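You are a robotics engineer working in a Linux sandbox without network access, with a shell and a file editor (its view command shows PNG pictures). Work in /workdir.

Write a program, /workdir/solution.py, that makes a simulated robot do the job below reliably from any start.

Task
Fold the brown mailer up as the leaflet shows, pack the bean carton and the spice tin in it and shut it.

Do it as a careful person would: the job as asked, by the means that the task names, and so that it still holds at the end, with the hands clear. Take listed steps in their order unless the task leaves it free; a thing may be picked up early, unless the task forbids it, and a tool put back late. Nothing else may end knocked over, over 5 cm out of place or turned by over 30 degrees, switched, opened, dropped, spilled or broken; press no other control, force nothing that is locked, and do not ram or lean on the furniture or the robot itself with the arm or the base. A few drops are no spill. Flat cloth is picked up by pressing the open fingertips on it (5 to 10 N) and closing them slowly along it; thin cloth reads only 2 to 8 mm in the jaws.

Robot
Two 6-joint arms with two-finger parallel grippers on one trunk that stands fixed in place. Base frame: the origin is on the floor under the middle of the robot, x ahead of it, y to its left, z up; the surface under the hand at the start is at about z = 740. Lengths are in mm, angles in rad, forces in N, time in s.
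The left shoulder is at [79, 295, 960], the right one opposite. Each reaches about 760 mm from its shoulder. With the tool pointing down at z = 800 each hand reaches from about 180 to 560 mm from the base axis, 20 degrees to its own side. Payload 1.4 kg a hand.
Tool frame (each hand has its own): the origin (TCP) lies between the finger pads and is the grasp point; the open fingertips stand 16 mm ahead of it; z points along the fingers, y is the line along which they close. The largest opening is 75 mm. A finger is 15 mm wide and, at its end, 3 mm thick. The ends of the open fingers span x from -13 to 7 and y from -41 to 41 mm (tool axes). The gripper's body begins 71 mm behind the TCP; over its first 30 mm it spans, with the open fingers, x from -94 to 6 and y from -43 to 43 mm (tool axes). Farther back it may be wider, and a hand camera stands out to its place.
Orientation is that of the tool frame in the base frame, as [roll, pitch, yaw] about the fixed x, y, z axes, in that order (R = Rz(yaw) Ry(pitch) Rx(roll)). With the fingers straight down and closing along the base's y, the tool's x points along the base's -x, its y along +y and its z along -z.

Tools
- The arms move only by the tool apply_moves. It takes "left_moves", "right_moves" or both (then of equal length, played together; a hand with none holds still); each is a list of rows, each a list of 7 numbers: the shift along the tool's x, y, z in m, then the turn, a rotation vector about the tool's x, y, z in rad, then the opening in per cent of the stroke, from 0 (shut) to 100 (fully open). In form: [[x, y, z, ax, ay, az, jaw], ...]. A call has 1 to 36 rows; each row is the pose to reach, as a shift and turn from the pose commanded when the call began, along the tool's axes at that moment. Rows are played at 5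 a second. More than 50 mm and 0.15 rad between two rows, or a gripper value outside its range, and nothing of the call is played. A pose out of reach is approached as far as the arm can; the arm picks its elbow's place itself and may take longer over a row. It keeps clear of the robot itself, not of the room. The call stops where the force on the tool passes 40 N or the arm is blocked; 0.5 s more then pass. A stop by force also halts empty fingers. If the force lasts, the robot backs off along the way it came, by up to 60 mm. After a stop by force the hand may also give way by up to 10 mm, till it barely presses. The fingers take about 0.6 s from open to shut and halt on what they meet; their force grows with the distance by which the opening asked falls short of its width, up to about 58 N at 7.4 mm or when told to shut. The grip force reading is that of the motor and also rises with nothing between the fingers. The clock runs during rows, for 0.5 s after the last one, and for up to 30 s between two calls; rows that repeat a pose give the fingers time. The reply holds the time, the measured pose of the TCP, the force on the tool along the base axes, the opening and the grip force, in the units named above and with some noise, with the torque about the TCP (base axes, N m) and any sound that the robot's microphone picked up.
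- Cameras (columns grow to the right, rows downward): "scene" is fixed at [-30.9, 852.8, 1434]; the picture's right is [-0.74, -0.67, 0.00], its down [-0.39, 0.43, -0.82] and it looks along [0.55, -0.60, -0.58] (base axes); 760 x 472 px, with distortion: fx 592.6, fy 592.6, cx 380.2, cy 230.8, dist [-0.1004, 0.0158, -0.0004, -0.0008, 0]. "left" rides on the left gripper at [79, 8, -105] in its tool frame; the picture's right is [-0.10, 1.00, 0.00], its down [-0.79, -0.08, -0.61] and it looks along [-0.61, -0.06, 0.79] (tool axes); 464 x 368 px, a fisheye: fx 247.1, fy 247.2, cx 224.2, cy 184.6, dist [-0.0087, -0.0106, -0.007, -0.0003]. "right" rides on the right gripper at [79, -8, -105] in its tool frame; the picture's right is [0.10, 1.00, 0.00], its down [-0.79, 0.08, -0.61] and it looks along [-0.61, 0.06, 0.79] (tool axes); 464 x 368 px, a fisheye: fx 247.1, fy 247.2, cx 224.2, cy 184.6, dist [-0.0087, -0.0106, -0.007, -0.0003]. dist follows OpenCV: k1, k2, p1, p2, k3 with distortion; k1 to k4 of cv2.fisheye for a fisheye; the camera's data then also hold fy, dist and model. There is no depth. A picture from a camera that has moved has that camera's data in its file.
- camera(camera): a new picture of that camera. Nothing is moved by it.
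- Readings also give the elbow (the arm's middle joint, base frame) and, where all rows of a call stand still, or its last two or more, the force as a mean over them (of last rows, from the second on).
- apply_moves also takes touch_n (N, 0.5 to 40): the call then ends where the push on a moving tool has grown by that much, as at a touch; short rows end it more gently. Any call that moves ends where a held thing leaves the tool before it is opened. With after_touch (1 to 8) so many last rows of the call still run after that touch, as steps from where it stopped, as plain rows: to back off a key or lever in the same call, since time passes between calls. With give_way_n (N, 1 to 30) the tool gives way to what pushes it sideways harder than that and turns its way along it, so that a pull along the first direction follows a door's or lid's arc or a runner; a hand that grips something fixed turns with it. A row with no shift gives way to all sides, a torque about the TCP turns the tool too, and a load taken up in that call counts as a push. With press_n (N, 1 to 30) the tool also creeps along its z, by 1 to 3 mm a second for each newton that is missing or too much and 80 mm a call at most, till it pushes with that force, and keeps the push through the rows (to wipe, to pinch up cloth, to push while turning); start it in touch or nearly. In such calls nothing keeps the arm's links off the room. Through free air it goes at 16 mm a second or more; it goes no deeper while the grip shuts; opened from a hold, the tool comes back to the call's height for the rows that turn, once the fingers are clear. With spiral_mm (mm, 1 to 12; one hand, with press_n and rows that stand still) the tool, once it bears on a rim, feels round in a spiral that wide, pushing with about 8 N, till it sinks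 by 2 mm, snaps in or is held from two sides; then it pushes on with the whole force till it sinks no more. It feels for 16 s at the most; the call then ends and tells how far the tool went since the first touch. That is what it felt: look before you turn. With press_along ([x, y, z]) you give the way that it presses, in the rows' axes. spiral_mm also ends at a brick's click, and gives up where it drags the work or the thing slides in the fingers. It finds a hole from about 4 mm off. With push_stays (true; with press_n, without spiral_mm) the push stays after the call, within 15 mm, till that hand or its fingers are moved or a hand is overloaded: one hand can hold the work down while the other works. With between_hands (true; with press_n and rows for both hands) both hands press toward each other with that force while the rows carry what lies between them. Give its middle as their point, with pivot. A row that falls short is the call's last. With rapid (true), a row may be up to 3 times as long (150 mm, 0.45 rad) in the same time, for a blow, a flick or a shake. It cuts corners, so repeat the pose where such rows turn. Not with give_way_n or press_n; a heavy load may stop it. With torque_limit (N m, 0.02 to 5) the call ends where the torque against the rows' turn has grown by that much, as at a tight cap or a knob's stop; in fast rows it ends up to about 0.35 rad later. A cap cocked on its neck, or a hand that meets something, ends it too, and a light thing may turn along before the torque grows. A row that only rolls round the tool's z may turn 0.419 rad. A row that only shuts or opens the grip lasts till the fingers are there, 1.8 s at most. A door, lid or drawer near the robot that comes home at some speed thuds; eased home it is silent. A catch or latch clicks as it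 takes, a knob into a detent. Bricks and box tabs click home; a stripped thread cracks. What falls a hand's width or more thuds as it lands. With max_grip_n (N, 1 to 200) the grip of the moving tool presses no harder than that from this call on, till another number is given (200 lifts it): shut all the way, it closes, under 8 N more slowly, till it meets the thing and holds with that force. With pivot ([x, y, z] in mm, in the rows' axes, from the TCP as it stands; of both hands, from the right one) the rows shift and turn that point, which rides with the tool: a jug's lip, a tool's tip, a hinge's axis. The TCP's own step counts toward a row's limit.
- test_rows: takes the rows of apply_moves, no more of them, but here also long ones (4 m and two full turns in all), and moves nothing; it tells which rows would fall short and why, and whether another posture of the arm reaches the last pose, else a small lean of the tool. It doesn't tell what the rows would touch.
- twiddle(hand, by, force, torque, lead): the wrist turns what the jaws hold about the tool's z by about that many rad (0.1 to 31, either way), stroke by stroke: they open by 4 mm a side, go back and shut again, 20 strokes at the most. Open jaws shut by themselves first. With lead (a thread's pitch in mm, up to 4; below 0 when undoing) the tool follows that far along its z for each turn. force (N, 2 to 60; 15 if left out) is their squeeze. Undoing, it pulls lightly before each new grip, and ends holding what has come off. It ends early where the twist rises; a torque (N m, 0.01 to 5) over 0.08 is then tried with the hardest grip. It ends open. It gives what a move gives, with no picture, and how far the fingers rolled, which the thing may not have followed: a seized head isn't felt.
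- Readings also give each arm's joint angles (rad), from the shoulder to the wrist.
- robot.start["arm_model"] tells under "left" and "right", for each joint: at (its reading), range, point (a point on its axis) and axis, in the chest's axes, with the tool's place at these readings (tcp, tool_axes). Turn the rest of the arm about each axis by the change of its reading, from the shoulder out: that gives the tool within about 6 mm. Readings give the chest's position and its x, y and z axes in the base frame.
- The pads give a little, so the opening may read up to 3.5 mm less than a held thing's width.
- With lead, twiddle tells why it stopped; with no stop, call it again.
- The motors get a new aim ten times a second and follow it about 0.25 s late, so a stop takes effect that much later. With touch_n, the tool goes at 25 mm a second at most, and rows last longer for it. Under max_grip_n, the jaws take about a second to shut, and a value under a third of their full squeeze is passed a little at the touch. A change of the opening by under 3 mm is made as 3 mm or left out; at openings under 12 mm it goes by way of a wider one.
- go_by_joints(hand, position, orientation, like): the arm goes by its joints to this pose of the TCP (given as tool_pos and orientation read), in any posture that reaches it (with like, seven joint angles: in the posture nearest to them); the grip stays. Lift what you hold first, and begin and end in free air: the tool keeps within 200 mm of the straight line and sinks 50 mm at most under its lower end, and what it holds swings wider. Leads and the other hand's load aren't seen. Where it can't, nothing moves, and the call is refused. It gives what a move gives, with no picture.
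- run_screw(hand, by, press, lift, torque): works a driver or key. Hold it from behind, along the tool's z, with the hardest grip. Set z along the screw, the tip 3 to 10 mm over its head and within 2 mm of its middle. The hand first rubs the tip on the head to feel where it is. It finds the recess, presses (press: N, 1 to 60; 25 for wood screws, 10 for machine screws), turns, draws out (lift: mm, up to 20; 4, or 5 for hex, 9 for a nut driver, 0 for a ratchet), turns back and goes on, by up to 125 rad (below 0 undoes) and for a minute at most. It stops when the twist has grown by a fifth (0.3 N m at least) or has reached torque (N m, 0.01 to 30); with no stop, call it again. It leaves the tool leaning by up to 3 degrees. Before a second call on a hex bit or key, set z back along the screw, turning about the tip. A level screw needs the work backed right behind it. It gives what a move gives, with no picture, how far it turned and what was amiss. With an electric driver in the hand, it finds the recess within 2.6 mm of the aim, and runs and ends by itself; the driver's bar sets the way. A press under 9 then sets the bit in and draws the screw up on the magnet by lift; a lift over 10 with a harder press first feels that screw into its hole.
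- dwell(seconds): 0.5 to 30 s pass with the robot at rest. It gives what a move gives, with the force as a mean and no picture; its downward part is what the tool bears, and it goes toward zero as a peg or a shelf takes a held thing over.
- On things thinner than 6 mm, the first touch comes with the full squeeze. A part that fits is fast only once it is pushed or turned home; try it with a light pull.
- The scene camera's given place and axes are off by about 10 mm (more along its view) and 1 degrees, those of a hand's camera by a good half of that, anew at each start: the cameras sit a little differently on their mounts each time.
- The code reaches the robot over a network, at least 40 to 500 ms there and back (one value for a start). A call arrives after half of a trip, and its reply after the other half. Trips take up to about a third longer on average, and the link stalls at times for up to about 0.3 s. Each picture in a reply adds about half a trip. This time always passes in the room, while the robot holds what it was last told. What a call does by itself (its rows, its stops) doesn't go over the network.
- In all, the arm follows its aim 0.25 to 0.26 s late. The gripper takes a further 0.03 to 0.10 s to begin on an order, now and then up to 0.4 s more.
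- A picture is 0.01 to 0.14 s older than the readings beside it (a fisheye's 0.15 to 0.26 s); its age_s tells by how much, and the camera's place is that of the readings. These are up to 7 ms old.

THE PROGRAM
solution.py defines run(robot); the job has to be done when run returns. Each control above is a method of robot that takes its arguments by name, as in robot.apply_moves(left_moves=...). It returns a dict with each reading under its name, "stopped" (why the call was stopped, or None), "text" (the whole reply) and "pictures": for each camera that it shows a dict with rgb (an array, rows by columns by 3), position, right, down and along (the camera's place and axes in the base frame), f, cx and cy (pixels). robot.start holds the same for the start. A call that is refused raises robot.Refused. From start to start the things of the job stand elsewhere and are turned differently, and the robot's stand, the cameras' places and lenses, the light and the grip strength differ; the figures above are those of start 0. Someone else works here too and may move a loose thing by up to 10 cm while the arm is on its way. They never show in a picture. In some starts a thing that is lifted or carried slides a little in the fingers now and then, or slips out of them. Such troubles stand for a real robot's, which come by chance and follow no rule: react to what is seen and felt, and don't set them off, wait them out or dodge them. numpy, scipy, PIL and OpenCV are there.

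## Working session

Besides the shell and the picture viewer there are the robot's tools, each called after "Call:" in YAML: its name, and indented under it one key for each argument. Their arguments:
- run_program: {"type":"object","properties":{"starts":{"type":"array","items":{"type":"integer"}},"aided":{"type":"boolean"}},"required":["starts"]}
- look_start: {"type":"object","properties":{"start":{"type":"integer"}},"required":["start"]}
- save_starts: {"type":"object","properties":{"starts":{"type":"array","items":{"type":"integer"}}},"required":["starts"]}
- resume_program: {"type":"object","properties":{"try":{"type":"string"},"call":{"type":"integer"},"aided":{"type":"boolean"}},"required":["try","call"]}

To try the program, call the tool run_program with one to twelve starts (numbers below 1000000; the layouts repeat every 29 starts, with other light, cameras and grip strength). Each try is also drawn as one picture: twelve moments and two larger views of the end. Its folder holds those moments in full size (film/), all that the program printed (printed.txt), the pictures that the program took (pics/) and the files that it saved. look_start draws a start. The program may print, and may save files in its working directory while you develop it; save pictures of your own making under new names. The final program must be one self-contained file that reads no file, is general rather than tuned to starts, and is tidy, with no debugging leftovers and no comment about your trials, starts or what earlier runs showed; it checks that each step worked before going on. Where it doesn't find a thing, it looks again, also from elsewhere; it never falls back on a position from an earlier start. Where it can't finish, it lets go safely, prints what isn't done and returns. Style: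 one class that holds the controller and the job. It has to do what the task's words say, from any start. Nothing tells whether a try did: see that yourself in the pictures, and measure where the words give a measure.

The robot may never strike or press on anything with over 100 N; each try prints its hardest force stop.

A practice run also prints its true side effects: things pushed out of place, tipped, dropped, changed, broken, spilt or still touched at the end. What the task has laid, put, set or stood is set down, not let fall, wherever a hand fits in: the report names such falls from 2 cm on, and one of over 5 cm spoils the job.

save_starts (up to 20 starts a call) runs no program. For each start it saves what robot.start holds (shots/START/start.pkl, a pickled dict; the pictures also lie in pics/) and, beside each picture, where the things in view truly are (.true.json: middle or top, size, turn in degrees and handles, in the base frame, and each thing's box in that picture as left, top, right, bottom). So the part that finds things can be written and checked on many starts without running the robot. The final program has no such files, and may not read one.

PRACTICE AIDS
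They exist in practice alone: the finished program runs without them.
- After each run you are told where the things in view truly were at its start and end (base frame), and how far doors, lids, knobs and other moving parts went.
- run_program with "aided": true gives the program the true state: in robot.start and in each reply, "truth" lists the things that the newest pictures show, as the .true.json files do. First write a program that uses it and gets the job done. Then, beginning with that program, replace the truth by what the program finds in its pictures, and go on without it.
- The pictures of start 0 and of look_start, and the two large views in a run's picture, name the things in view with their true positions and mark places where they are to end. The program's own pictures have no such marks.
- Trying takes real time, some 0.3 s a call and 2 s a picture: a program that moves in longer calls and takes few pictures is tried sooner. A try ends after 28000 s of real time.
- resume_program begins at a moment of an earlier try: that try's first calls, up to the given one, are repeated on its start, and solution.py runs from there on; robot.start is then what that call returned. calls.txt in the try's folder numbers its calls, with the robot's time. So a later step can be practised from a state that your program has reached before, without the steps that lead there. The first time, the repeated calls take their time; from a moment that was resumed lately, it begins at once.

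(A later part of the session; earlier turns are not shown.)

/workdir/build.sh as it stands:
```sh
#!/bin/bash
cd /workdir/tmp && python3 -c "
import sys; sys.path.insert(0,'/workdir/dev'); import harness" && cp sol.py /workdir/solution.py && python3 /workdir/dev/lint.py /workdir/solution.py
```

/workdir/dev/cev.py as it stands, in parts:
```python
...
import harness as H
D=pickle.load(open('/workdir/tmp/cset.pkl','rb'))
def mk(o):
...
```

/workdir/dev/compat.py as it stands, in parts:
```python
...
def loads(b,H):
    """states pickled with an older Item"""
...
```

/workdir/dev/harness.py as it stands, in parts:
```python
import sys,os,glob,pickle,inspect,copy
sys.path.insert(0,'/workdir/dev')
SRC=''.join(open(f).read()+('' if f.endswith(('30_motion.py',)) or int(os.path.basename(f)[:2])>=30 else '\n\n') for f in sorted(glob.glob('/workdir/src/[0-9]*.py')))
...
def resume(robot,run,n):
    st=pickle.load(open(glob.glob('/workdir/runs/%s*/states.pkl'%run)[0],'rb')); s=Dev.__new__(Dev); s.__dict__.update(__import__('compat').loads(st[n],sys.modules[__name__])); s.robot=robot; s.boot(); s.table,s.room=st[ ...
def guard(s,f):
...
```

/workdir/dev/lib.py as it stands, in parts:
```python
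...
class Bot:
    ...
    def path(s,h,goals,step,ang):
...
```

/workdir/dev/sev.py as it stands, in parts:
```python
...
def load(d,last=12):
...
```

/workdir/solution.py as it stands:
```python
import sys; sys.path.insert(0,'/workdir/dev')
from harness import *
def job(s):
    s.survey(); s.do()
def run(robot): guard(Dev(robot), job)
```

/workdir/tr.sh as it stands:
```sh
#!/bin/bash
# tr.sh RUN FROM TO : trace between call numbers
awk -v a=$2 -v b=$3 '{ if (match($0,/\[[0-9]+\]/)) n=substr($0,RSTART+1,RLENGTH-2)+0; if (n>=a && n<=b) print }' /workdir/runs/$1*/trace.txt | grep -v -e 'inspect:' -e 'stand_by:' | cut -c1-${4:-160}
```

```bash
cd /workdir; for r in 173_start190 174_start200; do n=$(grep -o "\[[0-9]*\] \['stopped in row [0-9]* (left hand): the force" runs/$r/trace.txt | head -1 | grep -o "[0-9]*" | head -1); echo $r $n; ./tr.sh $r $((n-8)) $((n+6)) 200; done; cat > tmp/st.py <<'E'
import sys,pickle,glob
sys.path.insert(0,'/workdir/dev')
import os; os.chdir('/workdir/tmp')
from harness import *
import harness,compat
for run,ns in (('176_start213',(643,644,645,646,647,648)),):
    st=pickle.load(open(glob.glob('/workdir/runs/%s*/states.pkl'%run)[0],'rb'))
    for n in ns:
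        if n in st:
            d=compat.loads(st[n],harness); r=d['reply']
            print(n,r['text'].replace('\n',' ; ')[:900]); print()
E
python3 tmp/st.py
```

```text
173_start190 630
[622] roll_side:1539 r(87 -12 44.7) F(1 -3 4) g46.2/0 | innerR=29
[623] roll_side:1539 r(89 -11 37.4) F(-2 -0 4) g43.2/1 | innerR=37
[624] roll_side:1539 r(90 -10 29.2) F(-0 -1 4) g40.3/0 | innerR=47
[625] roll_side:1539 r(91 -10 21.7) F(-0 -2 3) g37.4/0 | innerR=54
[626] roll_side:1542 r(92 -9 23.7) F(0 -1 -0) g24.0/22 | innerR=70 topR=92
[627] roll_side:1543 r(94 -10 23.4) F(-1 2 -0) g21.0/20 | innerR=80 topR=86
[628] let_go:1064 r(93 -9 24.3) F(-1 0 -1) g26.4/0 | innerR=74 topR=87
[629] press_ridge:1551 r(97 18 20.1) F(-2 -2 2) g26.4/0 | 440 -6 741 -89 topR=90
  [630] ['stopped in row 3 (left hand): the force on the tool passed its limit at 40 N (the readings are from after the stop); the commanded']
[630] press_ridge:1553 r(94 26 25.4) F(3 -6 10) g15.0/13 | 443 -4 741 -89 topL=88 innerR=100 topR=72
SNAG stopped in row 3 (left hand): the force on the tool passed its limit at 40 N (the readings fold_side_wall:1998 press_tabs:1571 press_ridge:1553
[631] withdraw:1036 r(95 27 25.3) F(-1 1 1) g40.8/0 | outerR=88 innerR=81 topR=77
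[632] withdraw:1038 r(99 -10 74.1) F(-1 3 -1) g40.8/0 | fearR=87 bearR=87 outerR=64 innerR=52 topR=62
[633] withdraw:1038 r(98 -31 103.8) F(-1 2 -0) g40.8/0 | fearR=85 outerR=51 innerR=50 topR=58
[634] withdraw:1038 r(98 -54 133.3) F(1 -0 -2) g40.8/0 | 
[635] withdraw:1036 l(-38 -7 2.9) F(0 -3 10) | 
[636] withdraw:1038 l(-53 -34 55.3) F(1 2 -2) | 442 -3 741 -88 
174_start200 627
[619] roll_side:1541 r(88 -10 44.2) F(1 -2 3) g47.5/1 | innerR=30
[620] roll_side:1541 r(89 -10 38.1) F(-1 -1 3) g42.5/1 | innerR=37
[621] roll_side:1541 r(92 -9 29.6) F(-1 -1 2) g39.8/0 | innerR=49
[622] roll_side:1541 r(93 -9 20.7) F(-2 -0 4) g35.8/1 | innerR=57
[623] roll_side:1544 r(93 -8 22.8) F(-0 -1 0) g23.2/22 | innerR=72 topR=91
[624] roll_side:1545 r(96 -8 23.6) F(-2 1 0) g18.5/18 | innerR=89 topR=79
[625] let_go:1066 r(96 -8 23.7) F(-1 -1 -0) g23.5/0 | innerR=85 topR=82
[626] press_ridge:1553 r(97 21 21.2) F(-2 -1 2) g23.5/1 | 437 -2 741 -90 
  [627] ['stopped in row 3 (left hand): the force on the tool passed its limit at 40 N (the readings are from after the stop); the commanded']
[627] press_ridge:1555 r(99 28 24.2) F(1 -6 8) g10.0/7 | 438 -1 741 -89 innerR=110 topR=69
SNAG stopped in row 3 (left hand): the force on the tool passed its limit at 40 N (the readings fold_side_wall:2000 press_tabs:1573 press_ridge:1555
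[628] withdraw:1038 r(99 27 23.7) F(0 -0 1) g36.0/0 | 
[629] withdraw:1040 r(100 -10 71.9) F(-1 2 -1) g36.0/0 | 
[630] withdraw:1040 r(100 -30 102.9) F(-1 1 -1) g36.0/0 | 
[631] withdraw:1040 r(100 -52 132.8) F(-2 1 -1) g36.0/0 | 
[632] withdraw:1038 l(-38 -10 1.8) F(0 -1 9) | 
[633] withdraw:1040 l(-50 -38 55.2) F(1 1 -1) | 437 1 741 -89 
643 t: 1093.6 ; left_tool_pos: [427.6, 34.9, 758.5] ; left_orientation: [-2.976, 0.466, -3.075] ; left_wrist_force: [-1.2, 0.9, 19.0] ; left_mean force: [-2.14, 1.29, 20.01] ; left_torque: [0.0, 0.04, 0.03] ; left_finger_gap: 0.0 ; left_grip_force: 42.4 ; left_joint angles: [0.627, 0.7, 0.0, 1.855, 0.117, 1.728, 0.616] ; left_elbow: [214.3, 187.9, 1162.2] ; right_tool_pos: [432.3, -96.8, 779.1] ; right_orientation: [-3.087, 0.448, -3.098] ; right_wrist_force: [0.2, -0.7, 1.1] ; right_mean force: [0.13, 0.23, 0.2] ; right_torque: [0.54, 0.12, 0.09] ; right_finger_gap: 24.1 ; right_grip_force: 21.6 ; right_joint angles: [0.555, 0.628, 0.0, 1.854, 0.288, 1.833, 0.475] ; right_elbow: [209.0, -208.1, 1174.0] ; left joints allow a turn about the tool's z of: [2.793, -1.396] ; right joints allow a turn about the tool's z of: [1.571, -0.349] ; chest position: [-0.2, 0.0, 960.1] ; chest axes: [[1.0, 

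644 t: 1094.8 ; left_tool_pos: [427.6, 34.9, 758.5] ; left_orientation: [-2.976, 0.468, -3.076] ; left_wrist_force: [-2.8, 0.7, 20.0] ; left_mean force: [-2.78, 1.17, 20.23] ; left_torque: [-0.04, 0.02, 0.04] ; left_finger_gap: 0.0 ; left_grip_force: 42.6 ; left_joint angles: [0.627, 0.7, 0.0, 1.855, 0.117, 1.728, 0.616] ; left_elbow: [214.3, 187.9, 1162.2] ; right_tool_pos: [432.3, -99.8, 779.2] ; right_orientation: [-3.112, 0.447, -3.112] ; right_wrist_force: [-0.9, -1.2, -0.1] ; right_mean force: [2.17, 1.33, -0.05] ; right_torque: [0.47, 0.04, -0.12] ; right_finger_gap: 20.0 ; right_grip_force: 22.5 ; right_joint angles: [0.541, 0.618, 0.0, 1.871, 0.271, 1.812, 0.473] ; right_elbow: [208.0, -210.9, 1174.9] ; left joints allow a turn about the tool's z of: [2.793, -1.396] ; right joints allow a turn about the tool's z of: [1.571, -0.524] ; chest position: [-0.2, 0.0, 960.1] ; chest axes: 

645 t: 1096.0 ; left_tool_pos: [427.8, 35.6, 758.6] ; left_orientation: [-2.976, 0.466, -3.073] ; left_wrist_force: [-2.3, 1.0, 20.2] ; left_mean force: [-2.12, 1.47, 20.08] ; left_torque: [-0.08, 0.04, 0.04] ; left_finger_gap: 0.0 ; left_grip_force: 42.5 ; left_joint angles: [0.625, 0.7, 0.0, 1.855, 0.117, 1.728, 0.616] ; left_elbow: [214.0, 189.1, 1161.9] ; right_tool_pos: [432.4, -99.6, 779.6] ; right_orientation: [-3.103, 0.449, -3.103] ; right_wrist_force: [-0.2, -0.1, -1.3] ; right_mean force: [-0.31, 0.78, -0.77] ; right_torque: [0.03, 0.05, -0.02] ; right_finger_gap: 25.2 ; right_grip_force: 0.9 ; right_joint angles: [0.543, 0.618, 0.0, 1.869, 0.274, 1.817, 0.466] ; right_elbow: [208.0, -210.9, 1174.9] ; left joints allow a turn about the tool's z of: [2.793, -1.396] ; right joints allow a turn about the tool's z of: [1.571, -0.524] ; chest position: [-0.2, 0.0, 960.1] ; chest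 axes: 

646 t: 1097.6 ; left_tool_pos: [428.2, 35.4, 758.7] ; left_orientation: [-2.975, 0.468, -3.074] ; left_wrist_force: [-1.6, 0.2, 18.7] ; left_torque: [-0.03, 0.0, 0.06] ; left_finger_gap: 0.0 ; left_grip_force: 42.2 ; left_joint angles: [0.625, 0.7, 0.0, 1.855, 0.115, 1.73, 0.616] ; left_elbow: [214.0, 189.1, 1161.9] ; right_tool_pos: [455.0, -100.9, 775.3] ; right_orientation: [-3.073, 0.768, -3.077] ; right_wrist_force: [-0.5, 0.7, 1.8] ; right_torque: [0.0, 0.09, 0.0] ; right_finger_gap: 25.2 ; right_grip_force: 0.8 ; right_joint angles: [0.583, 0.592, 0.0, 2.107, -0.227, 1.986, 0.4] ; right_elbow: [200.0, -207.9, 1179.0] ; left joints allow a turn about the tool's z of: [0.698, -1.396] ; right joints allow a turn about the tool's z of: [1.571, -0.698] ; chest position: [-0.2, 0.0, 960.1] ; chest axes: [[1.0, 0.0, 0.0003], [0.0, 1.0, 0.0], [-0.0003, 0.0, 1.0]]

647 t: 1099.0 ; left_tool_pos: [430.8, 32.1, 762.1] ; left_orientation: [-2.957, 0.481, -3.066] ; left_wrist_force: [1.1, 0.0, 2.4] ; left_mean force: [-1.31, 0.22, 19.89] ; left_torque: [-0.04, 0.04, -0.01] ; left_finger_gap: 0.0 ; left_grip_force: 0.1 ; left_joint angles: [0.627, 0.695, 0.0, 1.859, 0.098, 1.724, 0.618] ; left_elbow: [213.1, 189.2, 1163.2] ; right_tool_pos: [461.5, -103.1, 777.9] ; right_orientation: [-3.055, 0.812, -3.08] ; right_wrist_force: [-1.4, -0.6, 0.4] ; right_mean force: [-4.74, -1.33, 7.55] ; right_torque: [-0.03, -0.12, -0.03] ; right_finger_gap: 9.2 ; right_grip_force: 14.4 ; right_joint angles: [0.585, 0.597, 0.0, 2.115, -0.278, 2.023, 0.393] ; right_elbow: [200.8, -206.9, 1178.0] ; left joints allow a turn about the tool's z of: [0.349, -1.396] ; right joints allow a turn about the tool's z of: [1.571, -0.524] ; chest position: [0.1, 0.0, 960.1] ; chest axes:

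648 t: 1100.2 ; left_tool_pos: [428.0, 34.4, 758.2] ; left_orientation: [-2.967, 0.473, -3.072] ; left_wrist_force: [-2.6, 0.4, 20.6] ; left_mean force: [-1.59, 0.27, 20.32] ; left_torque: [-0.08, 0.04, -0.01] ; left_finger_gap: 0.0 ; left_grip_force: 0.1 ; left_joint angles: [0.627, 0.698, 0.0, 1.866, 0.098, 1.726, 0.616] ; left_elbow: [214.1, 189.1, 1162.1] ; right_tool_pos: [461.3, -101.3, 777.6] ; right_orientation: [-3.054, 0.812, -3.075] ; right_wrist_force: [-2.0, -0.7, 1.0] ; right_mean force: [-1.1, -1.08, 1.25] ; right_torque: [0.02, 0.0, 0.0] ; right_finger_gap: 35.1 ; right_grip_force: 0.0 ; right_joint angles: [0.588, 0.6, 0.0, 2.112, -0.276, 2.023, 0.391] ; right_elbow: [201.0, -205.8, 1178.1] ; left joints allow a turn about the tool's z of: [0.698, -1.396] ; right joints allow a turn about the tool's z of: [1.571, -0.698] ; chest position: [-0.2, 0.0, 960.1] ; chest axes: [[1
```

```bash
cd /workdir; ./build.sh; diff solution.py tmp/solution_176.py && echo same; wc -l solution.py
```

```text
unused top []
unused def __init__
undefined set()
attrs set, never read set()
long [] lines 2154
same
2154 solution.py
```

Call:
run_program:
  starts: [300,301,302,303,304,305,306,307,308,309,310,311]
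  aided: false

```text
start 300: the program ran to its end; ended at 1810 s after 1062 calls; force stops 0; side effects: none; picture: runs/177_start300/film.png
truly, at the start (base frame, mm): brown mailer middle [448.0, -29.0, 741.0], turned -91.0 degrees; bean carton middle [463.0, 359.0, 751.0], turned 25.0 degrees; brown mailer inside top [452.0, -29.0, 743.0], turned -91.0 degrees; spice tin middle [606.0, -336.0, 749.0], turned -38.0 degrees; brown mailer left front ear middle [356.0, 99.0, 741.0], turned to -0.0 degrees (shut 90.0, open 0.0); brown mailer left outer wall middle [450.0, 108.0, 741.0], turned to 0.0 degrees (shut 90.0, open 0.0); brown mailer left wall top middle [451.0, 146.0, 741.0], turned to 0.0 degrees (shut 90.0, open 0.0); brown mailer left inner wall middle [451.0, 182.0, 741.0], turned to 0.0 degrees (shut 90.0, open 0.0); brown mailer front wall middle [353.0, -28.0, 741.0], turned to 0.0 degrees (shut 90.0, open 0.0); brown mailer left back ear middle [544.0, 97.0, 741.0], turned to 0.0 degrees (shut 90.0, open 0.0); brown mailer back wall middle [544.0, -30.0, 741.0], turned to -0.0 degrees (shut 90.0, open 0.0); brown mailer right front ear middle [353.0, -156.0, 741.0], turned to -0.0 degrees (shut 90.0, open 0.0); brown mailer right inner wall middle [446.0, -241.0, 741.0], turned to 0.0 degrees (shut 90.0, open 0.0); brown mailer right outer wall middle [447.0, -167.0, 741.0], turned to 0.0 degrees (shut 90.0, open 0.0); brown mailer left lid wing middle [640.0, 86.0, 741.0], turned to 0.0 degrees (shut 90.0, open 0.0); brown mailer right wall top middle [446.0, -204.0, 741.0], turned to 0.0 degrees (shut 90.0, open 0.0)
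truly, at the end (base frame, mm): brown mailer right wall top middle [428.0, -110.0, 809.0], turned to 91.2 degrees (shut 90.0, open 0.0); brown mailer left wall top middle [419.0, 90.0, 810.0], turned to 87.4 degrees (shut 90.0, open 0.0); brown mailer right outer wall middle [428.0, -113.0, 776.0], turned to 89.6 degrees (shut 90.0, open 0.0); brown mailer right lid wing middle [428.0, -102.0, 782.0], turned to 89.1 degrees (shut 90.0, open 0.0); brown mailer right inner wall middle [428.0, -106.0, 776.0], turned to 88.2 degrees (shut 90.0, open 0.0); brown mailer left outer wall middle [419.0, 94.0, 776.0], turned to 89.6 degrees (shut 90.0, open 0.0); brown mailer left inner wall middle [419.0, 87.0, 776.0], turned to 92.0 degrees (shut 90.0, open 0.0); brown mailer left lid wing middle [420.0, 83.0, 782.0], turned to 89.2 degrees (shut 90.0, open 0.0); brown mailer front wall middle [362.0, -12.0, 775.0], turned to 89.2 degrees (shut 90.0, open 0.0); brown mailer lid middle [424.0, -10.0, 807.0], turned to 91.1 degrees (shut 90.0, open 0.0)
truly, parts that move: brown mailer left front ear turns from 90 (shut) to 0 (open) degrees: -0 at the start, -57.3 to 145.6 on the way, 89.5 at the end; brown mailer left outer wall turns from 90 (shut) to 0 (open) degrees: 0 at the start, 0 to 90.7 on the way, 89.6 at the end; brown mailer left wall top turns from 90 (shut) to 0 (open) degrees: 0 at the start, -0.2 to 89.2 on the way, 87.4 at the end; brown mailer left inner wall turns from 90 (shut) to 0 (open) degrees: 0 at the start, -1.2 to 119 on the way, 92 at the end; brown mailer front wall turns from 90 (shut) to 0 (open) degrees: 0 at the start, 0 to 155 on the way, 89.2 at the end; brown mailer left back ear turns from 90 (shut) to 0 (open) degrees: 0 at the start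, -20.6 to 164.1 on the way, 89.6 at the end; brown mailer back wall turns from 90 (shut) to 0 (open) degrees: -0 at the start, -0 to 145.8 on the way, 91.1 at the end; brown mailer right front ear turns from 90 (shut) to 0 (open) degrees: -0 at the start, -57.3 to 145.3 on the way, 89.5 at the end

start 301: the program ran to its end; ended at 1740 s after 955 calls; force stops 0; side effects: none; picture: runs/177_start301/film.png
truly, at the start (base frame, mm): brown mailer middle [444.0, -24.0, 741.0], turned -114.0 degrees; bean carton middle [392.0, 382.0, 751.0], turned -158.0 degrees; brown mailer inside top [448.0, -26.0, 743.0], turned -114.0 degrees; spice tin middle [427.0, -406.0, 749.0], turned 76.0 degrees; brown mailer right wall top middle [372.0, -184.0, 741.0], turned to 0.0 degrees (shut 90.0, open 0.0); brown mailer right outer wall middle [387.0, -150.0, 741.0], turned to 0.0 degrees (shut 90.0, open 0.0); brown mailer right inner wall middle [357.0, -217.0, 741.0], turned to 0.0 degrees (shut 90.0, open 0.0); brown mailer right front ear middle [306.0, -101.0, 741.0], turned to -0.0 degrees (shut 90.0, open 0.0); brown mailer right back ear middle [477.0, -179.0, 741.0], turned to 0.0 degrees (shut 90.0, open 0.0); brown mailer front wall middle [358.0, 15.0, 741.0], turned to 0.0 degrees (shut 90.0, open 0.0); brown mailer back wall middle [531.0, -64.0, 741.0], turned to -0.0 degrees (shut 90.0, open 0.0); brown mailer right lid wing middle [569.0, -210.0, 741.0], turned to 0.0 degrees (shut 90.0, open 0.0); brown mailer lid middle [617.0, -103.0, 741.0], turned to -0.0 degrees (shut 90.0, open 0.0); brown mailer left front ear middle [411.0, 131.0, 741.0], turned to -0.0 degrees (shut 90.0, open 0.0); brown mailer left outer wall middle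 [501.0, 101.0, 741.0], turned to 0.0 degrees (shut 90.0, open 0.0); brown mailer left back ear middle [583.0, 53.0, 741.0], turned to 0.0 degrees (shut 90.0, open 0.0)
truly, at the end (base frame, mm): brown mailer right wall top middle [434.0, -109.0, 810.0], turned to 89.1 degrees (shut 90.0, open 0.0); brown mailer left wall top middle [427.0, 92.0, 810.0], turned to 88.7 degrees (shut 90.0, open 0.0); brown mailer right outer wall middle [434.0, -112.0, 776.0], turned to 89.6 degrees (shut 90.0, open 0.0); brown mailer right inner wall middle [434.0, -105.0, 776.0], turned to 90.3 degrees (shut 90.0, open 0.0); brown mailer right lid wing middle [434.0, -101.0, 782.0], turned to 89.1 degrees (shut 90.0, open 0.0); brown mailer left outer wall middle [427.0, 95.0, 776.0], turned to 89.6 degrees (shut 90.0, open 0.0); brown mailer left inner wall middle [427.0, 88.0, 776.0], turned to 90.7 degrees (shut 90.0, open 0.0); brown mailer left lid wing middle [428.0, 84.0, 782.0], turned to 89.1 degrees (shut 90.0, open 0.0); brown mailer front wall middle [368.0, -11.0, 775.0], turned to 89.2 degrees (shut 90.0, open 0.0); brown mailer lid middle [431.0, -8.0, 807.0], turned to 91.1 degrees (shut 90.0, open 0.0)
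truly, parts that move: brown mailer right wall top turns from 90 (shut) to 0 (open) degrees: 0 at the start, 0 to 99.8 on the way, 89.1 at the end; brown mailer right outer wall turns from 90 (shut) to 0 (open) degrees: 0 at the start, 0 to 90.4 on the way, 89.6 at the end; brown mailer right inner wall turns from 90 (shut) to 0 (open) degrees: 0 at the start, -1.6 to 109 on the way, 90.3 at the end; brown mailer right front ear turns from 90 (shut) to 0 (open) degrees: -0 at the start, -53.6 to 147.4 on the way, 89.5 at the end; brown mailer right back ear turns from 90 (shut) to 0 (open) degrees: 0 at the start, -24.4 to 165.2 on the way, 89.6 at the end; brown mailer front wall turns from 90 (shut) to 0 (open) degrees: 0 at the start, 0 to 154 on the way, 89.2 at the end; brown mailer back wall turns from 90 (shut) to 0 (open) degrees: -0 at the start, -0 to 147.2 on the way, 91.1 at the end; brown mailer right lid wing turns from 90 (shut) to 0 (open) degrees: 0 at the start, 0 to 162.7 on the way, 89.1 at the end

start 302: the program ran to its end; ended at 1966 s after 971 calls; force stops 0; side effects: none; picture: runs/177_start302/film.png
truly, at the start (base frame, mm): brown mailer middle [376.0, -12.0, 741.0], turned -94.0 degrees; bean carton middle [499.0, 350.0, 751.0], turned -21.0 degrees; brown mailer inside top [380.0, -13.0, 743.0], turned -94.0 degrees; spice tin middle [559.0, -252.0, 749.0], turned -167.0 degrees; brown mailer right inner wall middle [361.0, -223.0, 741.0], turned to 0.0 degrees (shut 90.0, open 0.0); brown mailer right wall top middle [364.0, -187.0, 741.0], turned to 0.0 degrees (shut 90.0, open 0.0); brown mailer left inner wall middle [391.0, 199.0, 741.0], turned to 0.0 degrees (shut 90.0, open 0.0); brown mailer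 right outer wall middle [367.0, -149.0, 741.0], turned to 0.0 degrees (shut 90.0, open 0.0); brown mailer right front ear middle [273.0, -133.0, 741.0], turned to -0.0 degrees (shut 90.0, open 0.0); brown mailer left wall top middle [388.0, 162.0, 741.0], turned to 0.0 degrees (shut 90.0, open 0.0); brown mailer left front ear middle [291.0, 122.0, 741.0], turned to -0.0 degrees (shut 90.0, open 0.0)
truly, at the end (base frame, mm): brown mailer right wall top middle [433.0, -111.0, 810.0], turned to 88.4 degrees (shut 90.0, open 0.0); brown mailer left wall top middle [423.0, 90.0, 810.0], turned to 88.2 degrees (shut 90.0, open 0.0); brown mailer right outer wall middle [433.0, -114.0, 776.0], turned to 89.6 degrees (shut 90.0, open 0.0); brown mailer right inner wall middle [433.0, -107.0, 776.0], turned to 91.0 degrees (shut 90.0, open 0.0); brown mailer right lid wing middle [433.0, -103.0, 782.0], turned to 89.1 degrees (shut 90.0, open 0.0); brown mailer left outer wall middle [423.0, 93.0, 776.0], turned to 89.6 degrees (shut 90.0, open 0.0); brown mailer left inner wall middle [424.0, 86.0, 776.0], turned to 91.2 degrees (shut 90.0, open 0.0); brown mailer left lid wing middle [425.0, 82.0, 782.0], turned to 89.1 degrees (shut 90.0, open 0.0); brown mailer front wall middle [366.0, -14.0, 775.0], turned to 89.2 degrees (shut 90.0, open 0.0); brown mailer lid middle [429.0, -10.0, 807.0], turned to 91.1 degrees (shut 90.0, open 0.0); brown mailer back wall middle [489.0, -8.0, 776.0], turned to 91.1 degrees (shut 90.0, open 0.0)
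truly, parts that move: brown mailer right inner wall turns from 90 (shut) to 0 (open) degrees: 0 at the start, -1.4 to 110.2 on the way, 91 at the end; brown mailer right wall top turns from 90 (shut) to 0 (open) degrees: 0 at the start, 0 to 99.7 on the way, 88.4 at the end; brown mailer left inner wall turns from 90 (shut) to 0 (open) degrees: 0 at the start, -0.9 to 110.2 on the way, 91.2 at the end; brown mailer right outer wall turns from 90 (shut) to 0 (open) degrees: 0 at the start, 0 to 90.4 on the way, 89.6 at the end; brown mailer right front ear turns from 90 (shut) to 0 (open) degrees: -0 at the start, -60 to 145.5 on the way, 89.5 at the end; brown mailer left wall top turns from 90 (shut) to 0 (open) degrees: 0 at the start, 0 to 89.8 on the way, 88.2 at the end; brown mailer left front ear turns from 90 (shut) to 0 (open) degrees: -0 at the start, -60 to 149.5 on the way, 89.5 at the end; brown mailer right back ear turns from 90 (shut) to 0 (open) degrees: 0 at the start, -23.7 to 163.7 on the way, 89.6 at the end

start 303: the program ran to its end; ended at 2313 s after 1136 calls; force stops 0; side effects: none; picture: runs/177_start303/film.png
truly, at the start (base frame, mm): brown mailer middle [454.0, -59.0, 741.0], turned 146.0 degrees; bean carton middle [461.0, 280.0, 751.0], turned 44.0 degrees; brown mailer inside top [451.0, -63.0, 743.0], turned 146.0 degrees; spice tin middle [470.0, -418.0, 749.0], turned -92.0 degrees; brown mailer right wall top middle [308.0, 38.0, 741.0], turned to 0.0 degrees (shut 90.0, open 0.0); brown mailer right inner wall middle [278.0, 58.0, 741.0], turned to 0.0 degrees (shut 90.0, open 0.0); brown mailer right outer wall middle [339.0, 17.0, 741.0], turned to -0.0 degrees (shut 90.0, open 0.0);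 brown mailer right front ear middle [400.0, 90.0, 741.0], turned to -0.0 degrees (shut 90.0, open 0.0); brown mailer right back ear middle [295.0, -67.0, 741.0], turned to 0.0 degrees (shut 90.0, open 0.0); brown mailer front wall middle [507.0, 20.0, 741.0], turned to 0.0 degrees (shut 90.0, open 0.0); brown mailer back wall middle [400.0, -139.0, 741.0], turned to -0.0 degrees (shut 90.0, open 0.0); brown mailer right lid wing middle [250.0, -152.0, 741.0], turned to 0.0 degrees (shut 90.0, open 0.0); brown mailer tuck flap middle [298.0, -292.0, 741.0], turned to -0.0 degrees (shut 90.0, open 0.0); brown mailer lid middle [348.0, -217.0, 741.0], turned to -0.0 degrees (shut 90.0, open 0.0); brown mailer left lid wing middle [446.0, -283.0, 741.0], turned to 0.0 degrees (shut 90.0, open 0.0); brown mailer left front ear middle [612.0, -52.0, 741.0], turned to -0.0 degrees (shut 90.0, open 0.0)
truly, at the end (base frame, mm): brown mailer right wall top middle [427.0, -107.0, 809.0], turned to 91.3 degrees (shut 90.0, open 0.0); brown mailer left wall top middle [420.0, 93.0, 810.0], turned to 88.3 degrees (shut 90.0, open 0.0); brown mailer right outer wall middle [427.0, -110.0, 776.0], turned to 89.6 degrees (shut 90.0, open 0.0); brown mailer left outer wall middle [420.0, 96.0, 776.0], turned to 89.6 degrees (shut 90.0, open 0.0); brown mailer right lid wing middle [428.0, -99.0, 782.0], turned to 89.1 degrees (shut 90.0, open 0.0); brown mailer right inner wall middle [427.0, -103.0, 776.0], turned to 88.1 degrees (shut 90.0, open 0.0); brown mailer left inner wall middle [420.0, 89.0, 776.0], turned to 91.1 degrees (shut 90.0, open 0.0); brown mailer left lid wing middle [421.0, 85.0, 782.0], turned to 89.3 degrees (shut 90.0, open 0.0); brown mailer front wall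 middle [362.0, -9.0, 775.0], turned to 89.2 degrees (shut 90.0, open 0.0); brown mailer lid middle [424.0, -7.0, 807.0], turned to 91.1 degrees (shut 90.0, open 0.0); brown mailer back wall middle [484.0, -5.0, 776.0], turned to 91.1 degrees (shut 90.0, open 0.0)
truly, parts that move: brown mailer right wall top turns from 90 (shut) to 0 (open) degrees: 0 at the start, -0.1 to 99.7 on the way, 91.3 at the end; brown mailer right inner wall turns from 90 (shut) to 0 (open) degrees: 0 at the start, -1.1 to 109.8 on the way, 88.1 at the end; brown mailer right outer wall turns from 90 (shut) to 0 (open) degrees: -0 at the start, -0 to 90.4 on the way, 89.6 at the end; brown mailer right front ear turns from 90 (shut) to 0 (open) degrees: -0 at the start, -65.3 to 150 on the way, 89.5 at the end; brown mailer right back ear turns from 90 (shut) to 0 (open) degrees: 0 at the start, -22.2 to 160.8 on the way, 89.6 at the end; brown mailer front wall turns from 90 (shut) to 0 (open) degrees: 0 at the start, 0 to 157.4 on the way, 89.2 at the end; brown mailer back wall turns from 90 (shut) to 0 (open) degrees: -0 at the start, -0 to 146.5 on the way, 91.1 at the end; brown mailer right lid wing turns from 90 (shut) to 0 (open) degrees: 0 at the start, -0.1 to 162.7 on the way, 89.1 at the end

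start 304: the program ran to its end; ended at 1891 s after 952 calls; force stops 0; side effects: none; picture: runs/177_start304/film.png
truly, at the start (base frame, mm): brown mailer middle [397.0, 64.0, 741.0], turned -98.0 degrees; bean carton middle [527.0, 349.0, 751.0], turned 158.0 degrees; brown mailer inside top [401.0, 63.0, 743.0], turned -98.0 degrees; spice tin middle [325.0, -392.0, 749.0], turned -168.0 degrees; brown mailer left inner wall middle [428.0, 273.0, 741.0], turned to 0.0 degrees (shut 90.0, open 0.0); brown mailer left front ear middle [322.0, 204.0, 741.0], turned to -0.0 degrees (shut 90.0, open 0.0); brown mailer right inner wall middle [366.0, -146.0, 741.0], turned to 0.0 degrees (shut 90.0, open 0.0); brown mailer left wall top middle [422.0, 237.0, 741.0], turned to 0.0 degrees (shut 90.0, open 0.0); brown mailer left outer wall middle [417.0, 200.0, 741.0], turned to 0.0 degrees (shut 90.0, open 0.0); brown mailer right wall top middle [371.0, -109.0, 741.0], turned to 0.0 degrees (shut 90.0, open 0.0); brown mailer right outer wall middle [377.0, -72.0, 741.0], turned to 0.0 degrees (shut 90.0, open 0.0)
truly, at the end (base frame, mm): brown mailer right wall top middle [431.0, -111.0, 810.0], turned to 89.4 degrees (shut 90.0, open 0.0); brown mailer left wall top middle [417.0, 89.0, 810.0], turned to 86.6 degrees (shut 90.0, open 0.0); brown mailer right outer wall middle [431.0, -114.0, 776.0], turned to 89.6 degrees (shut 90.0, open 0.0); brown mailer right lid wing middle [431.0, -103.0, 782.0], turned to 89.1 degrees (shut 90.0, open 0.0); brown mailer right inner wall middle [431.0, -107.0, 776.0], turned to 90.0 degrees (shut 90.0, open 0.0); brown mailer left outer wall middle [417.0, 92.0, 776.0], turned to 89.6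 degrees (shut 90.0, open 0.0); brown mailer left inner wall middle [418.0, 85.0, 776.0], turned to 92.8 degrees (shut 90.0, open 0.0); brown mailer left lid wing middle [419.0, 81.0, 782.0], turned to 89.2 degrees (shut 90.0, open 0.0); brown mailer front wall middle [362.0, -15.0, 775.0], turned to 89.2 degrees (shut 90.0, open 0.0); brown mailer tuck flap middle [365.0, -15.0, 774.0], turned to 88.5 degrees (shut 90.0, open 0.0); brown mailer lid middle [425.0, -11.0, 807.0], turned to 91.1 degrees (shut 90.0, open 0.0)
truly, parts that move: brown mailer left inner wall turns from 90 (shut) to 0 (open) degrees: 0 at the start, -1 to 111.3 on the way, 92.8 at the end; brown mailer left front ear turns from 90 (shut) to 0 (open) degrees: -0 at the start, -62.9 to 145.3 on the way, 89.5 at the end; brown mailer right inner wall turns from 90 (shut) to 0 (open) degrees: 0 at the start, -1.4 to 101 on the way, 90 at the end; brown mailer left wall top turns from 90 (shut) to 0 (open) degrees: 0 at the start, -0.2 to 89.6 on the way, 86.6 at the end; brown mailer left outer wall turns from 90 (shut) to 0 (open) degrees: 0 at the start, 0 to 90.5 on the way, 89.6 at the end; brown mailer right wall top turns from 90 (shut) to 0 (open) degrees: 0 at the start, 0 to 99.7 on the way, 89.4 at the end; brown mailer right outer wall turns from 90 (shut) to 0 (open) degrees: 0 at the start, 0 to 90.4 on the way, 89.6 at the end; brown mailer right front ear turns from 90 (shut) to 0 (open) degrees: -0 at the start, -62.9 to 146.7 on the way, 89.5 at the end

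start 305: the program ran to its end; ended at 1796 s after 996 calls; force stops 0; side effects: none; picture: runs/177_start305/film.png
truly, at the start (base frame, mm): brown mailer middle [433.0, -171.0, 741.0], turned -79.0 degrees; bean carton middle [387.0, 136.0, 751.0], turned 78.0 degrees; brown mailer inside top [437.0, -170.0, 743.0], turned -79.0 degrees; spice tin middle [257.0, -449.0, 749.0], turned 115.0 degrees; brown mailer left front ear middle [317.0, -64.0, 741.0], turned to -0.0 degrees (shut 90.0, open 0.0); brown mailer right front ear middle [365.0, -314.0, 741.0], turned to -0.0 degrees (shut 90.0, open 0.0); brown mailer left wall top middle [400.0, 1.0, 741.0], turned to 0.0 degrees (shut 90.0, open 0.0); brown mailer left inner wall middle [393.0, 37.0, 741.0], turned to 0.0 degrees (shut 90.0, open 0.0); brown mailer left outer wall middle [407.0, -36.0, 741.0], turned to 0.0 degrees (shut 90.0, open 0.0); brown mailer front wall middle [340.0, -189.0, 741.0], turned to 0.0 degrees (shut 90.0, open 0.0); brown mailer right outer wall middle [460.0, -306.0, 741.0], turned to 0.0 degrees (shut 90.0, open 0.0); brown mailer right wall top middle [467.0, -343.0, 741.0], turned to 0.0 degrees (shut 90.0, open 0.0); brown mailer left back ear middle [502.0, -28.0, 741.0], turned to 0.0 degrees (shut 90.0, open 0.0); brown mailer right inner wall middle [474.0, -379.0, 741.0], turned to 0.0 degrees (shut 90.0, open 0.0); brown mailer right back ear middle [550.0, -278.0, 741.0], turned to 0.0 degrees (shut 90.0, open 0.0); brown mailer back wall middle [527.0, -153.0, 741.0], turned to -0.0 degrees (shut 90.0, open 0.0)
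truly, at the end (base frame, mm): brown mailer right wall top middle [433.0, -104.0, 809.0], turned to 90.5 degrees (shut 90.0, open 0.0); brown mailer left wall top middle [423.0, 96.0, 810.0], turned to 87.1 degrees (shut 90.0, open 0.0); brown mailer right outer wall middle [433.0, -107.0, 776.0], turned to 89.6 degrees (shut 90.0, open 0.0); brown mailer left outer wall middle [423.0, 99.0, 776.0], turned to 89.6 degrees (shut 90.0, open 0.0); brown mailer right lid wing middle [433.0, -96.0, 782.0], turned to 89.1 degrees (shut 90.0, open 0.0); brown mailer right inner wall middle [433.0, -100.0, 776.0], turned to 88.9 degrees (shut 90.0, open 0.0); brown mailer left inner wall middle [423.0, 92.0, 776.0], turned to 92.3 degrees (shut 90.0, open 0.0); brown mailer left lid wing middle [424.0, 88.0, 782.0], turned to 89.2 degrees (shut 90.0, open 0.0); brown mailer front wall middle [366.0, -7.0, 775.0], turned to 89.2 degrees (shut 90.0, open 0.0); brown mailer lid middle [428.0, -4.0, 807.0], turned to 91.1 degrees (shut 90.0, open 0.0); brown mailer back wall middle [489.0, -1.0, 776.0], turned to 91.1 degrees (shut 90.0, open 0.0)
truly, parts that move: brown mailer left front ear turns from 90 (shut) to 0 (open) degrees: -0 at the start, -64.7 to 148.4 on the way, 89.5 at the end; brown mailer right front ear turns from 90 (shut) to 0 (open) degrees: -0 at the start, -64.7 to 150.6 on the way, 89.5 at the end; brown mailer left wall top turns from 90 (shut) to 0 (open) degrees: 0 at the start, 0 to 89.3 on the way, 87.1 at the end; brown mailer left inner wall turns from 90 (shut) to 0 (open) degrees: 0 at the start, -1.2 to 111.2 on the way, 92.3 at the end; brown mailer left outer wall turns from 90 (shut) to 0 (open) degrees: 0 at the start, 0 to 90.5 on the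 way, 89.6 at the end; brown mailer front wall turns from 90 (shut) to 0 (open) degrees: 0 at the start, 0 to 157.2 on the way, 89.2 at the end; brown mailer right outer wall turns from 90 (shut) to 0 (open) degrees: 0 at the start, 0 to 90.4 on the way, 89.6 at the end; brown mailer right wall top turns from 90 (shut) to 0 (open) degrees: 0 at the start, -0.6 to 99.4 on the way, 90.5 at the end

start 306: the program ran to its end; ended at 2001 s after 1155 calls; force stops 1, the hardest at 40 N; side effects: none; picture: runs/177_start306/film.png
truly, at the start (base frame, mm): brown mailer middle [414.0, 1.0, 741.0], turned 154.0 degrees; bean carton middle [580.0, 313.0, 751.0], turned -134.0 degrees; brown mailer inside top [413.0, -3.0, 743.0], turned 154.0 degrees; spice tin middle [401.0, -489.0, 749.0], turned 80.0 degrees; brown mailer tuck flap middle [290.0, -250.0, 741.0], turned to -0.0 degrees (shut 90.0, open 0.0); brown mailer right front ear middle [342.0, 142.0, 741.0], turned to -0.0 degrees (shut 90.0, open 0.0); brown mailer left lid wing middle [435.0, -222.0, 741.0], turned to 0.0 degrees (shut 90.0, open 0.0); brown mailer right inner wall middle [225.0, 95.0, 741.0], turned to -0.0 degrees (shut 90.0, open 0.0); brown mailer right wall top middle [258.0, 78.0, 741.0], turned to -0.0 degrees (shut 90.0, open 0.0); brown mailer lid middle [330.0, -169.0, 741.0], turned to -0.0 degrees (shut 90.0, open 0.0); brown mailer right outer wall middle [291.0, 62.0, 741.0], turned to -0.0 degrees (shut 90.0, open 0.0)
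truly, at the end (base frame, mm): brown mailer right wall top middle [434.0, -108.0, 810.0], turned to 89.7 degrees (shut 90.0, open 0.0); brown mailer left wall top middle [423.0, 92.0, 810.0], turned to 86.7 degrees (shut 90.0, open 0.0); brown mailer right outer wall middle [434.0, -111.0, 776.0], turned to 89.6 degrees (shut 90.0, open 0.0); brown mailer left outer wall middle [422.0, 95.0, 776.0], turned to 89.6 degrees (shut 90.0, open 0.0); brown mailer right lid wing middle [434.0, -100.0, 782.0], turned to 89.1 degrees (shut 90.0, open 0.0); brown mailer right inner wall middle [433.0, -104.0, 776.0], turned to 89.7 degrees (shut 90.0, open 0.0); brown mailer left inner wall middle [423.0, 88.0, 776.0], turned to 92.7 degrees (shut 90.0, open 0.0); brown mailer left lid wing middle [424.0, 84.0, 782.0], turned to 89.2 degrees (shut 90.0, open 0.0); brown mailer front wall middle [366.0, -11.0, 775.0], turned to 89.2 degrees (shut 90.0, open 0.0); brown mailer lid middle [428.0, -8.0, 807.0], turned to 91.1 degrees (shut 90.0, open 0.0)
truly, parts that move: brown mailer tuck flap turns from 90 (shut) to 0 (open) degrees: -0 at the start, -1.4 to 122 on the way, 88.5 at the end; brown mailer right front ear turns from 90 (shut) to 0 (open) degrees: -0 at the start, -65.1 to 148.4 on the way, 89.5 at the end; brown mailer left lid wing turns from 90 (shut) to 0 (open) degrees: 0 at the start, 0 to 172 on the way, 89.2 at the end; brown mailer right inner wall turns from 90 (shut) to 0 (open) degrees: -0 at the start, -1.1 to 110.2 on the way, 89.7 at the end; brown mailer right wall top turns from 90 (shut) to 0 (open) degrees: -0 at the start, -0 to 99.7 on the way, 89.7 at the end; brown mailer lid turns from 90 (shut) to 0 (open) degrees: -0 at the start, -29.4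 to 91.1 on the way, 91.1 at the end; brown mailer right outer wall turns from 90 (shut) to 0 (open) degrees: -0 at the start, -0 to 90.4 on the way, 89.6 at the end; brown mailer right lid wing turns from 90 (shut) to 0 (open) degrees: 0 at the start, -0.1 to 165.1 on the way, 89.1 at the end
Trouble: the bean carton has slipped from the fingers
Trouble: stopped in row 3 (left hand): the force on the tool passed its limit at 40 N (the readings are from after the stop); the commanded pose is now the measured one

start 307: the program ran to its end; ended at 1743 s after 978 calls; force stops 1, the hardest at 40 N; side effects: none; picture: runs/177_start307/film.png
truly, at the start (base frame, mm): brown mailer middle [471.0, -203.0, 741.0], turned -112.0 degrees; bean carton middle [567.0, 212.0, 751.0], turned -148.0 degrees; brown mailer inside top [475.0, -204.0, 743.0], turned -112.0 degrees; spice tin middle [514.0, -451.0, 749.0], turned 66.0 degrees; brown mailer right inner wall middle [392.0, -399.0, 741.0], turned to 0.0 degrees (shut 90.0, open 0.0); brown mailer right wall top middle [406.0, -365.0, 741.0], turned to 0.0 degrees (shut 90.0, open 0.0); brown mailer right outer wall middle [420.0, -330.0, 741.0], turned to 0.0 degrees (shut 90.0, open 0.0); brown mailer right front ear middle [336.0, -285.0, 741.0], turned to -0.0 degrees (shut 90.0, open 0.0); brown mailer right back ear middle [511.0, -356.0, 741.0], turned to 0.0 degrees (shut 90.0, open 0.0); brown mailer right lid wing middle [603.0, -383.0, 741.0], turned to 0.0 degrees (shut 90.0, open 0.0)
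truly, at the end (base frame, mm): brown mailer left wall top middle [421.0, 103.0, 810.0], turned to 88.8 degrees (shut 90.0, open 0.0); brown mailer right wall top middle [423.0, -97.0, 810.0], turned to 89.5 degrees (shut 90.0, open 0.0); brown mailer left outer wall middle [421.0, 107.0, 776.0], turned to 89.6 degrees (shut 90.0, open 0.0); brown mailer left inner wall middle [421.0, 99.0, 776.0], turned to 90.6 degrees (shut 90.0, open 0.0); brown mailer left lid wing middle [422.0, 95.0, 782.0], turned to 89.1 degrees (shut 90.0, open 0.0); brown mailer right outer wall middle [423.0, -100.0, 776.0], turned to 89.6 degrees (shut 90.0, open 0.0); brown mailer right lid wing middle [424.0, -89.0, 782.0], turned to 89.1 degrees (shut 90.0, open 0.0); brown mailer right inner wall middle [423.0, -93.0, 776.0], turned to 89.9 degrees (shut 90.0, open 0.0); brown mailer lid middle [422.0, 3.0, 807.0], turned to 91.1 degrees (shut 90.0, open 0.0); brown mailer front wall middle [360.0, 2.0, 775.0], turned to 89.2 degrees (shut 90.0, open 0.0)
truly, parts that move: brown mailer right inner wall turns from 90 (shut) to 0 (open) degrees: 0 at the start, -1.1 to 108.8 on the way, 89.9 at the end; brown mailer right wall top turns from 90 (shut) to 0 (open) degrees: 0 at the start, 0 to 99.8 on the way, 89.5 at the end; brown mailer right outer wall turns from 90 (shut) to 0 (open) degrees: 0 at the start, -0.2 to 90.4 on the way, 89.6 at the end; brown mailer right front ear turns from 90 (shut) to 0 (open) degrees: -0 at the start, -62.5 to 151.5 on the way, 89.5 at the end; brown mailer right back ear turns from 90 (shut) to 0 (open) degrees: 0 at the start, -23.6 to 162.4 on the way, 89.6 at the end; brown mailer right lid wing turns from 90 (shut) to 0 (open) degrees: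 0 at the start, 0 to 160.8 on the way, 89.1 at the end; brown mailer front wall turns from 90 (shut) to 0 (open) degrees: 0 at the start, 0 to 156.5 on the way, 89.2 at the end; brown mailer back wall turns from 90 (shut) to 0 (open) degrees: -0 at the start, -0 to 147.1 on the way, 91.1 at the end
Trouble: stopped in row 4 (left hand): the force on the tool passed its limit at 40 N (the readings are from after the stop); the commanded pose is now the measured one

start 308: the program ran to its end; ended at 1875 s after 978 calls; force stops 0; side effects: none; picture: runs/177_start308/film.png
truly, at the start (base frame, mm): brown mailer middle [374.0, 34.0, 741.0], turned -62.0 degrees; bean carton middle [528.0, 326.0, 751.0], turned 5.0 degrees; brown mailer inside top [378.0, 36.0, 743.0], turned -62.0 degrees; spice tin middle [381.0, -238.0, 749.0], turned 91.0 degrees; brown mailer right front ear middle [351.0, -122.0, 741.0], turned to -0.0 degrees (shut 90.0, open 0.0); brown mailer front wall middle [290.0, -10.0, 741.0], turned to 0.0 degrees (shut 90.0, open 0.0); brown mailer right outer wall middle [439.0, -87.0, 741.0], turned to 0.0 degrees (shut 90.0, open 0.0); brown mailer right wall top middle [457.0, -120.0, 741.0], turned to 0.0 degrees (shut 90.0, open 0.0); brown mailer right inner wall middle [474.0, -152.0, 741.0], turned to 0.0 degrees (shut 90.0, open 0.0); brown mailer right back ear middle [517.0, -34.0, 741.0], turned to 0.0 degrees (shut 90.0, open 0.0); brown mailer left front ear middle [231.0, 103.0, 741.0], turned to -0.0 degrees (shut 90.0, open 0.0); brown mailer back wall middle [459.0, 79.0, 741.0], turned to -0.0 degrees (shut 90.0, open 0.0); brown mailer left outer wall middle [310.0, 156.0, 741.0], turned to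 0.0 degrees (shut 90.0, open 0.0); brown mailer left inner wall middle [275.0, 221.0, 741.0], turned to 0.0 degrees (shut 90.0, open 0.0); brown mailer left wall top middle [292.0, 189.0, 741.0], turned to 0.0 degrees (shut 90.0, open 0.0); brown mailer right lid wing middle [597.0, 20.0, 741.0], turned to 0.0 degrees (shut 90.0, open 0.0)
truly, at the end (base frame, mm): brown mailer right wall top middle [442.0, -106.0, 809.0], turned to 93.3 degrees (shut 90.0, open 0.0); brown mailer left wall top middle [438.0, 95.0, 810.0], turned to 87.8 degrees (shut 90.0, open 0.0); brown mailer right outer wall middle [442.0, -109.0, 776.0], turned to 89.6 degrees (shut 90.0, open 0.0); brown mailer left outer wall middle [438.0, 98.0, 776.0], turned to 89.6 degrees (shut 90.0, open 0.0); brown mailer right lid wing middle [443.0, -98.0, 782.0], turned to 89.1 degrees (shut 90.0, open 0.0); brown mailer right inner wall middle [442.0, -102.0, 776.0], turned to 86.1 degrees (shut 90.0, open 0.0); brown mailer left inner wall middle [438.0, 91.0, 776.0], turned to 91.6 degrees (shut 90.0, open 0.0); brown mailer left lid wing middle [439.0, 87.0, 782.0], turned to 89.1 degrees (shut 90.0, open 0.0); brown mailer front wall middle [378.0, -7.0, 775.0], turned to 89.2 degrees (shut 90.0, open 0.0); brown mailer lid middle [440.0, -6.0, 807.0], turned to 91.1 degrees (shut 90.0, open 0.0); leaflet middle [747.0, 383.0, 873.0], turned -76.0 degrees
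truly, parts that move: brown mailer right front ear turns from 90 (shut) to 0 (open) degrees: -0 at the start, -60.4 to 146.1 on the way, 89.5 at the end; brown mailer front wall turns from 90 (shut) to 0 (open) degrees: 0 at the start, 0 to 155.9 on the way, 89.2 at the end; brown mailer right outer wall turns from 90 (shut) to 0 (open) degrees: 0 at the start, 0 to 90.4 on the way, 89.6 at the end; brown mailer right wall top turns from 90 (shut) to 0 (open) degrees: 0 at the start, 0 to 99.5 on the way, 93.3 at the end; brown mailer right inner wall turns from 90 (shut) to 0 (open) degrees: 0 at the start, -1.4 to 100 on the way, 86.1 at the end; brown mailer right back ear turns from 90 (shut) to 0 (open) degrees: 0 at the start, -21.8 to 165.4 on the way, 89.6 at the end; brown mailer left front ear turns from 90 (shut) to 0 (open) degrees: -0 at the start, -60.4 to 144.3 on the way, 89.5 at the end; brown mailer back wall turns from 90 (shut) to 0 (open) degrees: -0 at the start, -0.1 to 146.4 on the way, 91.1 at the end

start 309: the program ran to its end; ended at 1856 s after 1032 calls; force stops 0; side effects: none; picture: runs/177_start309/film.png
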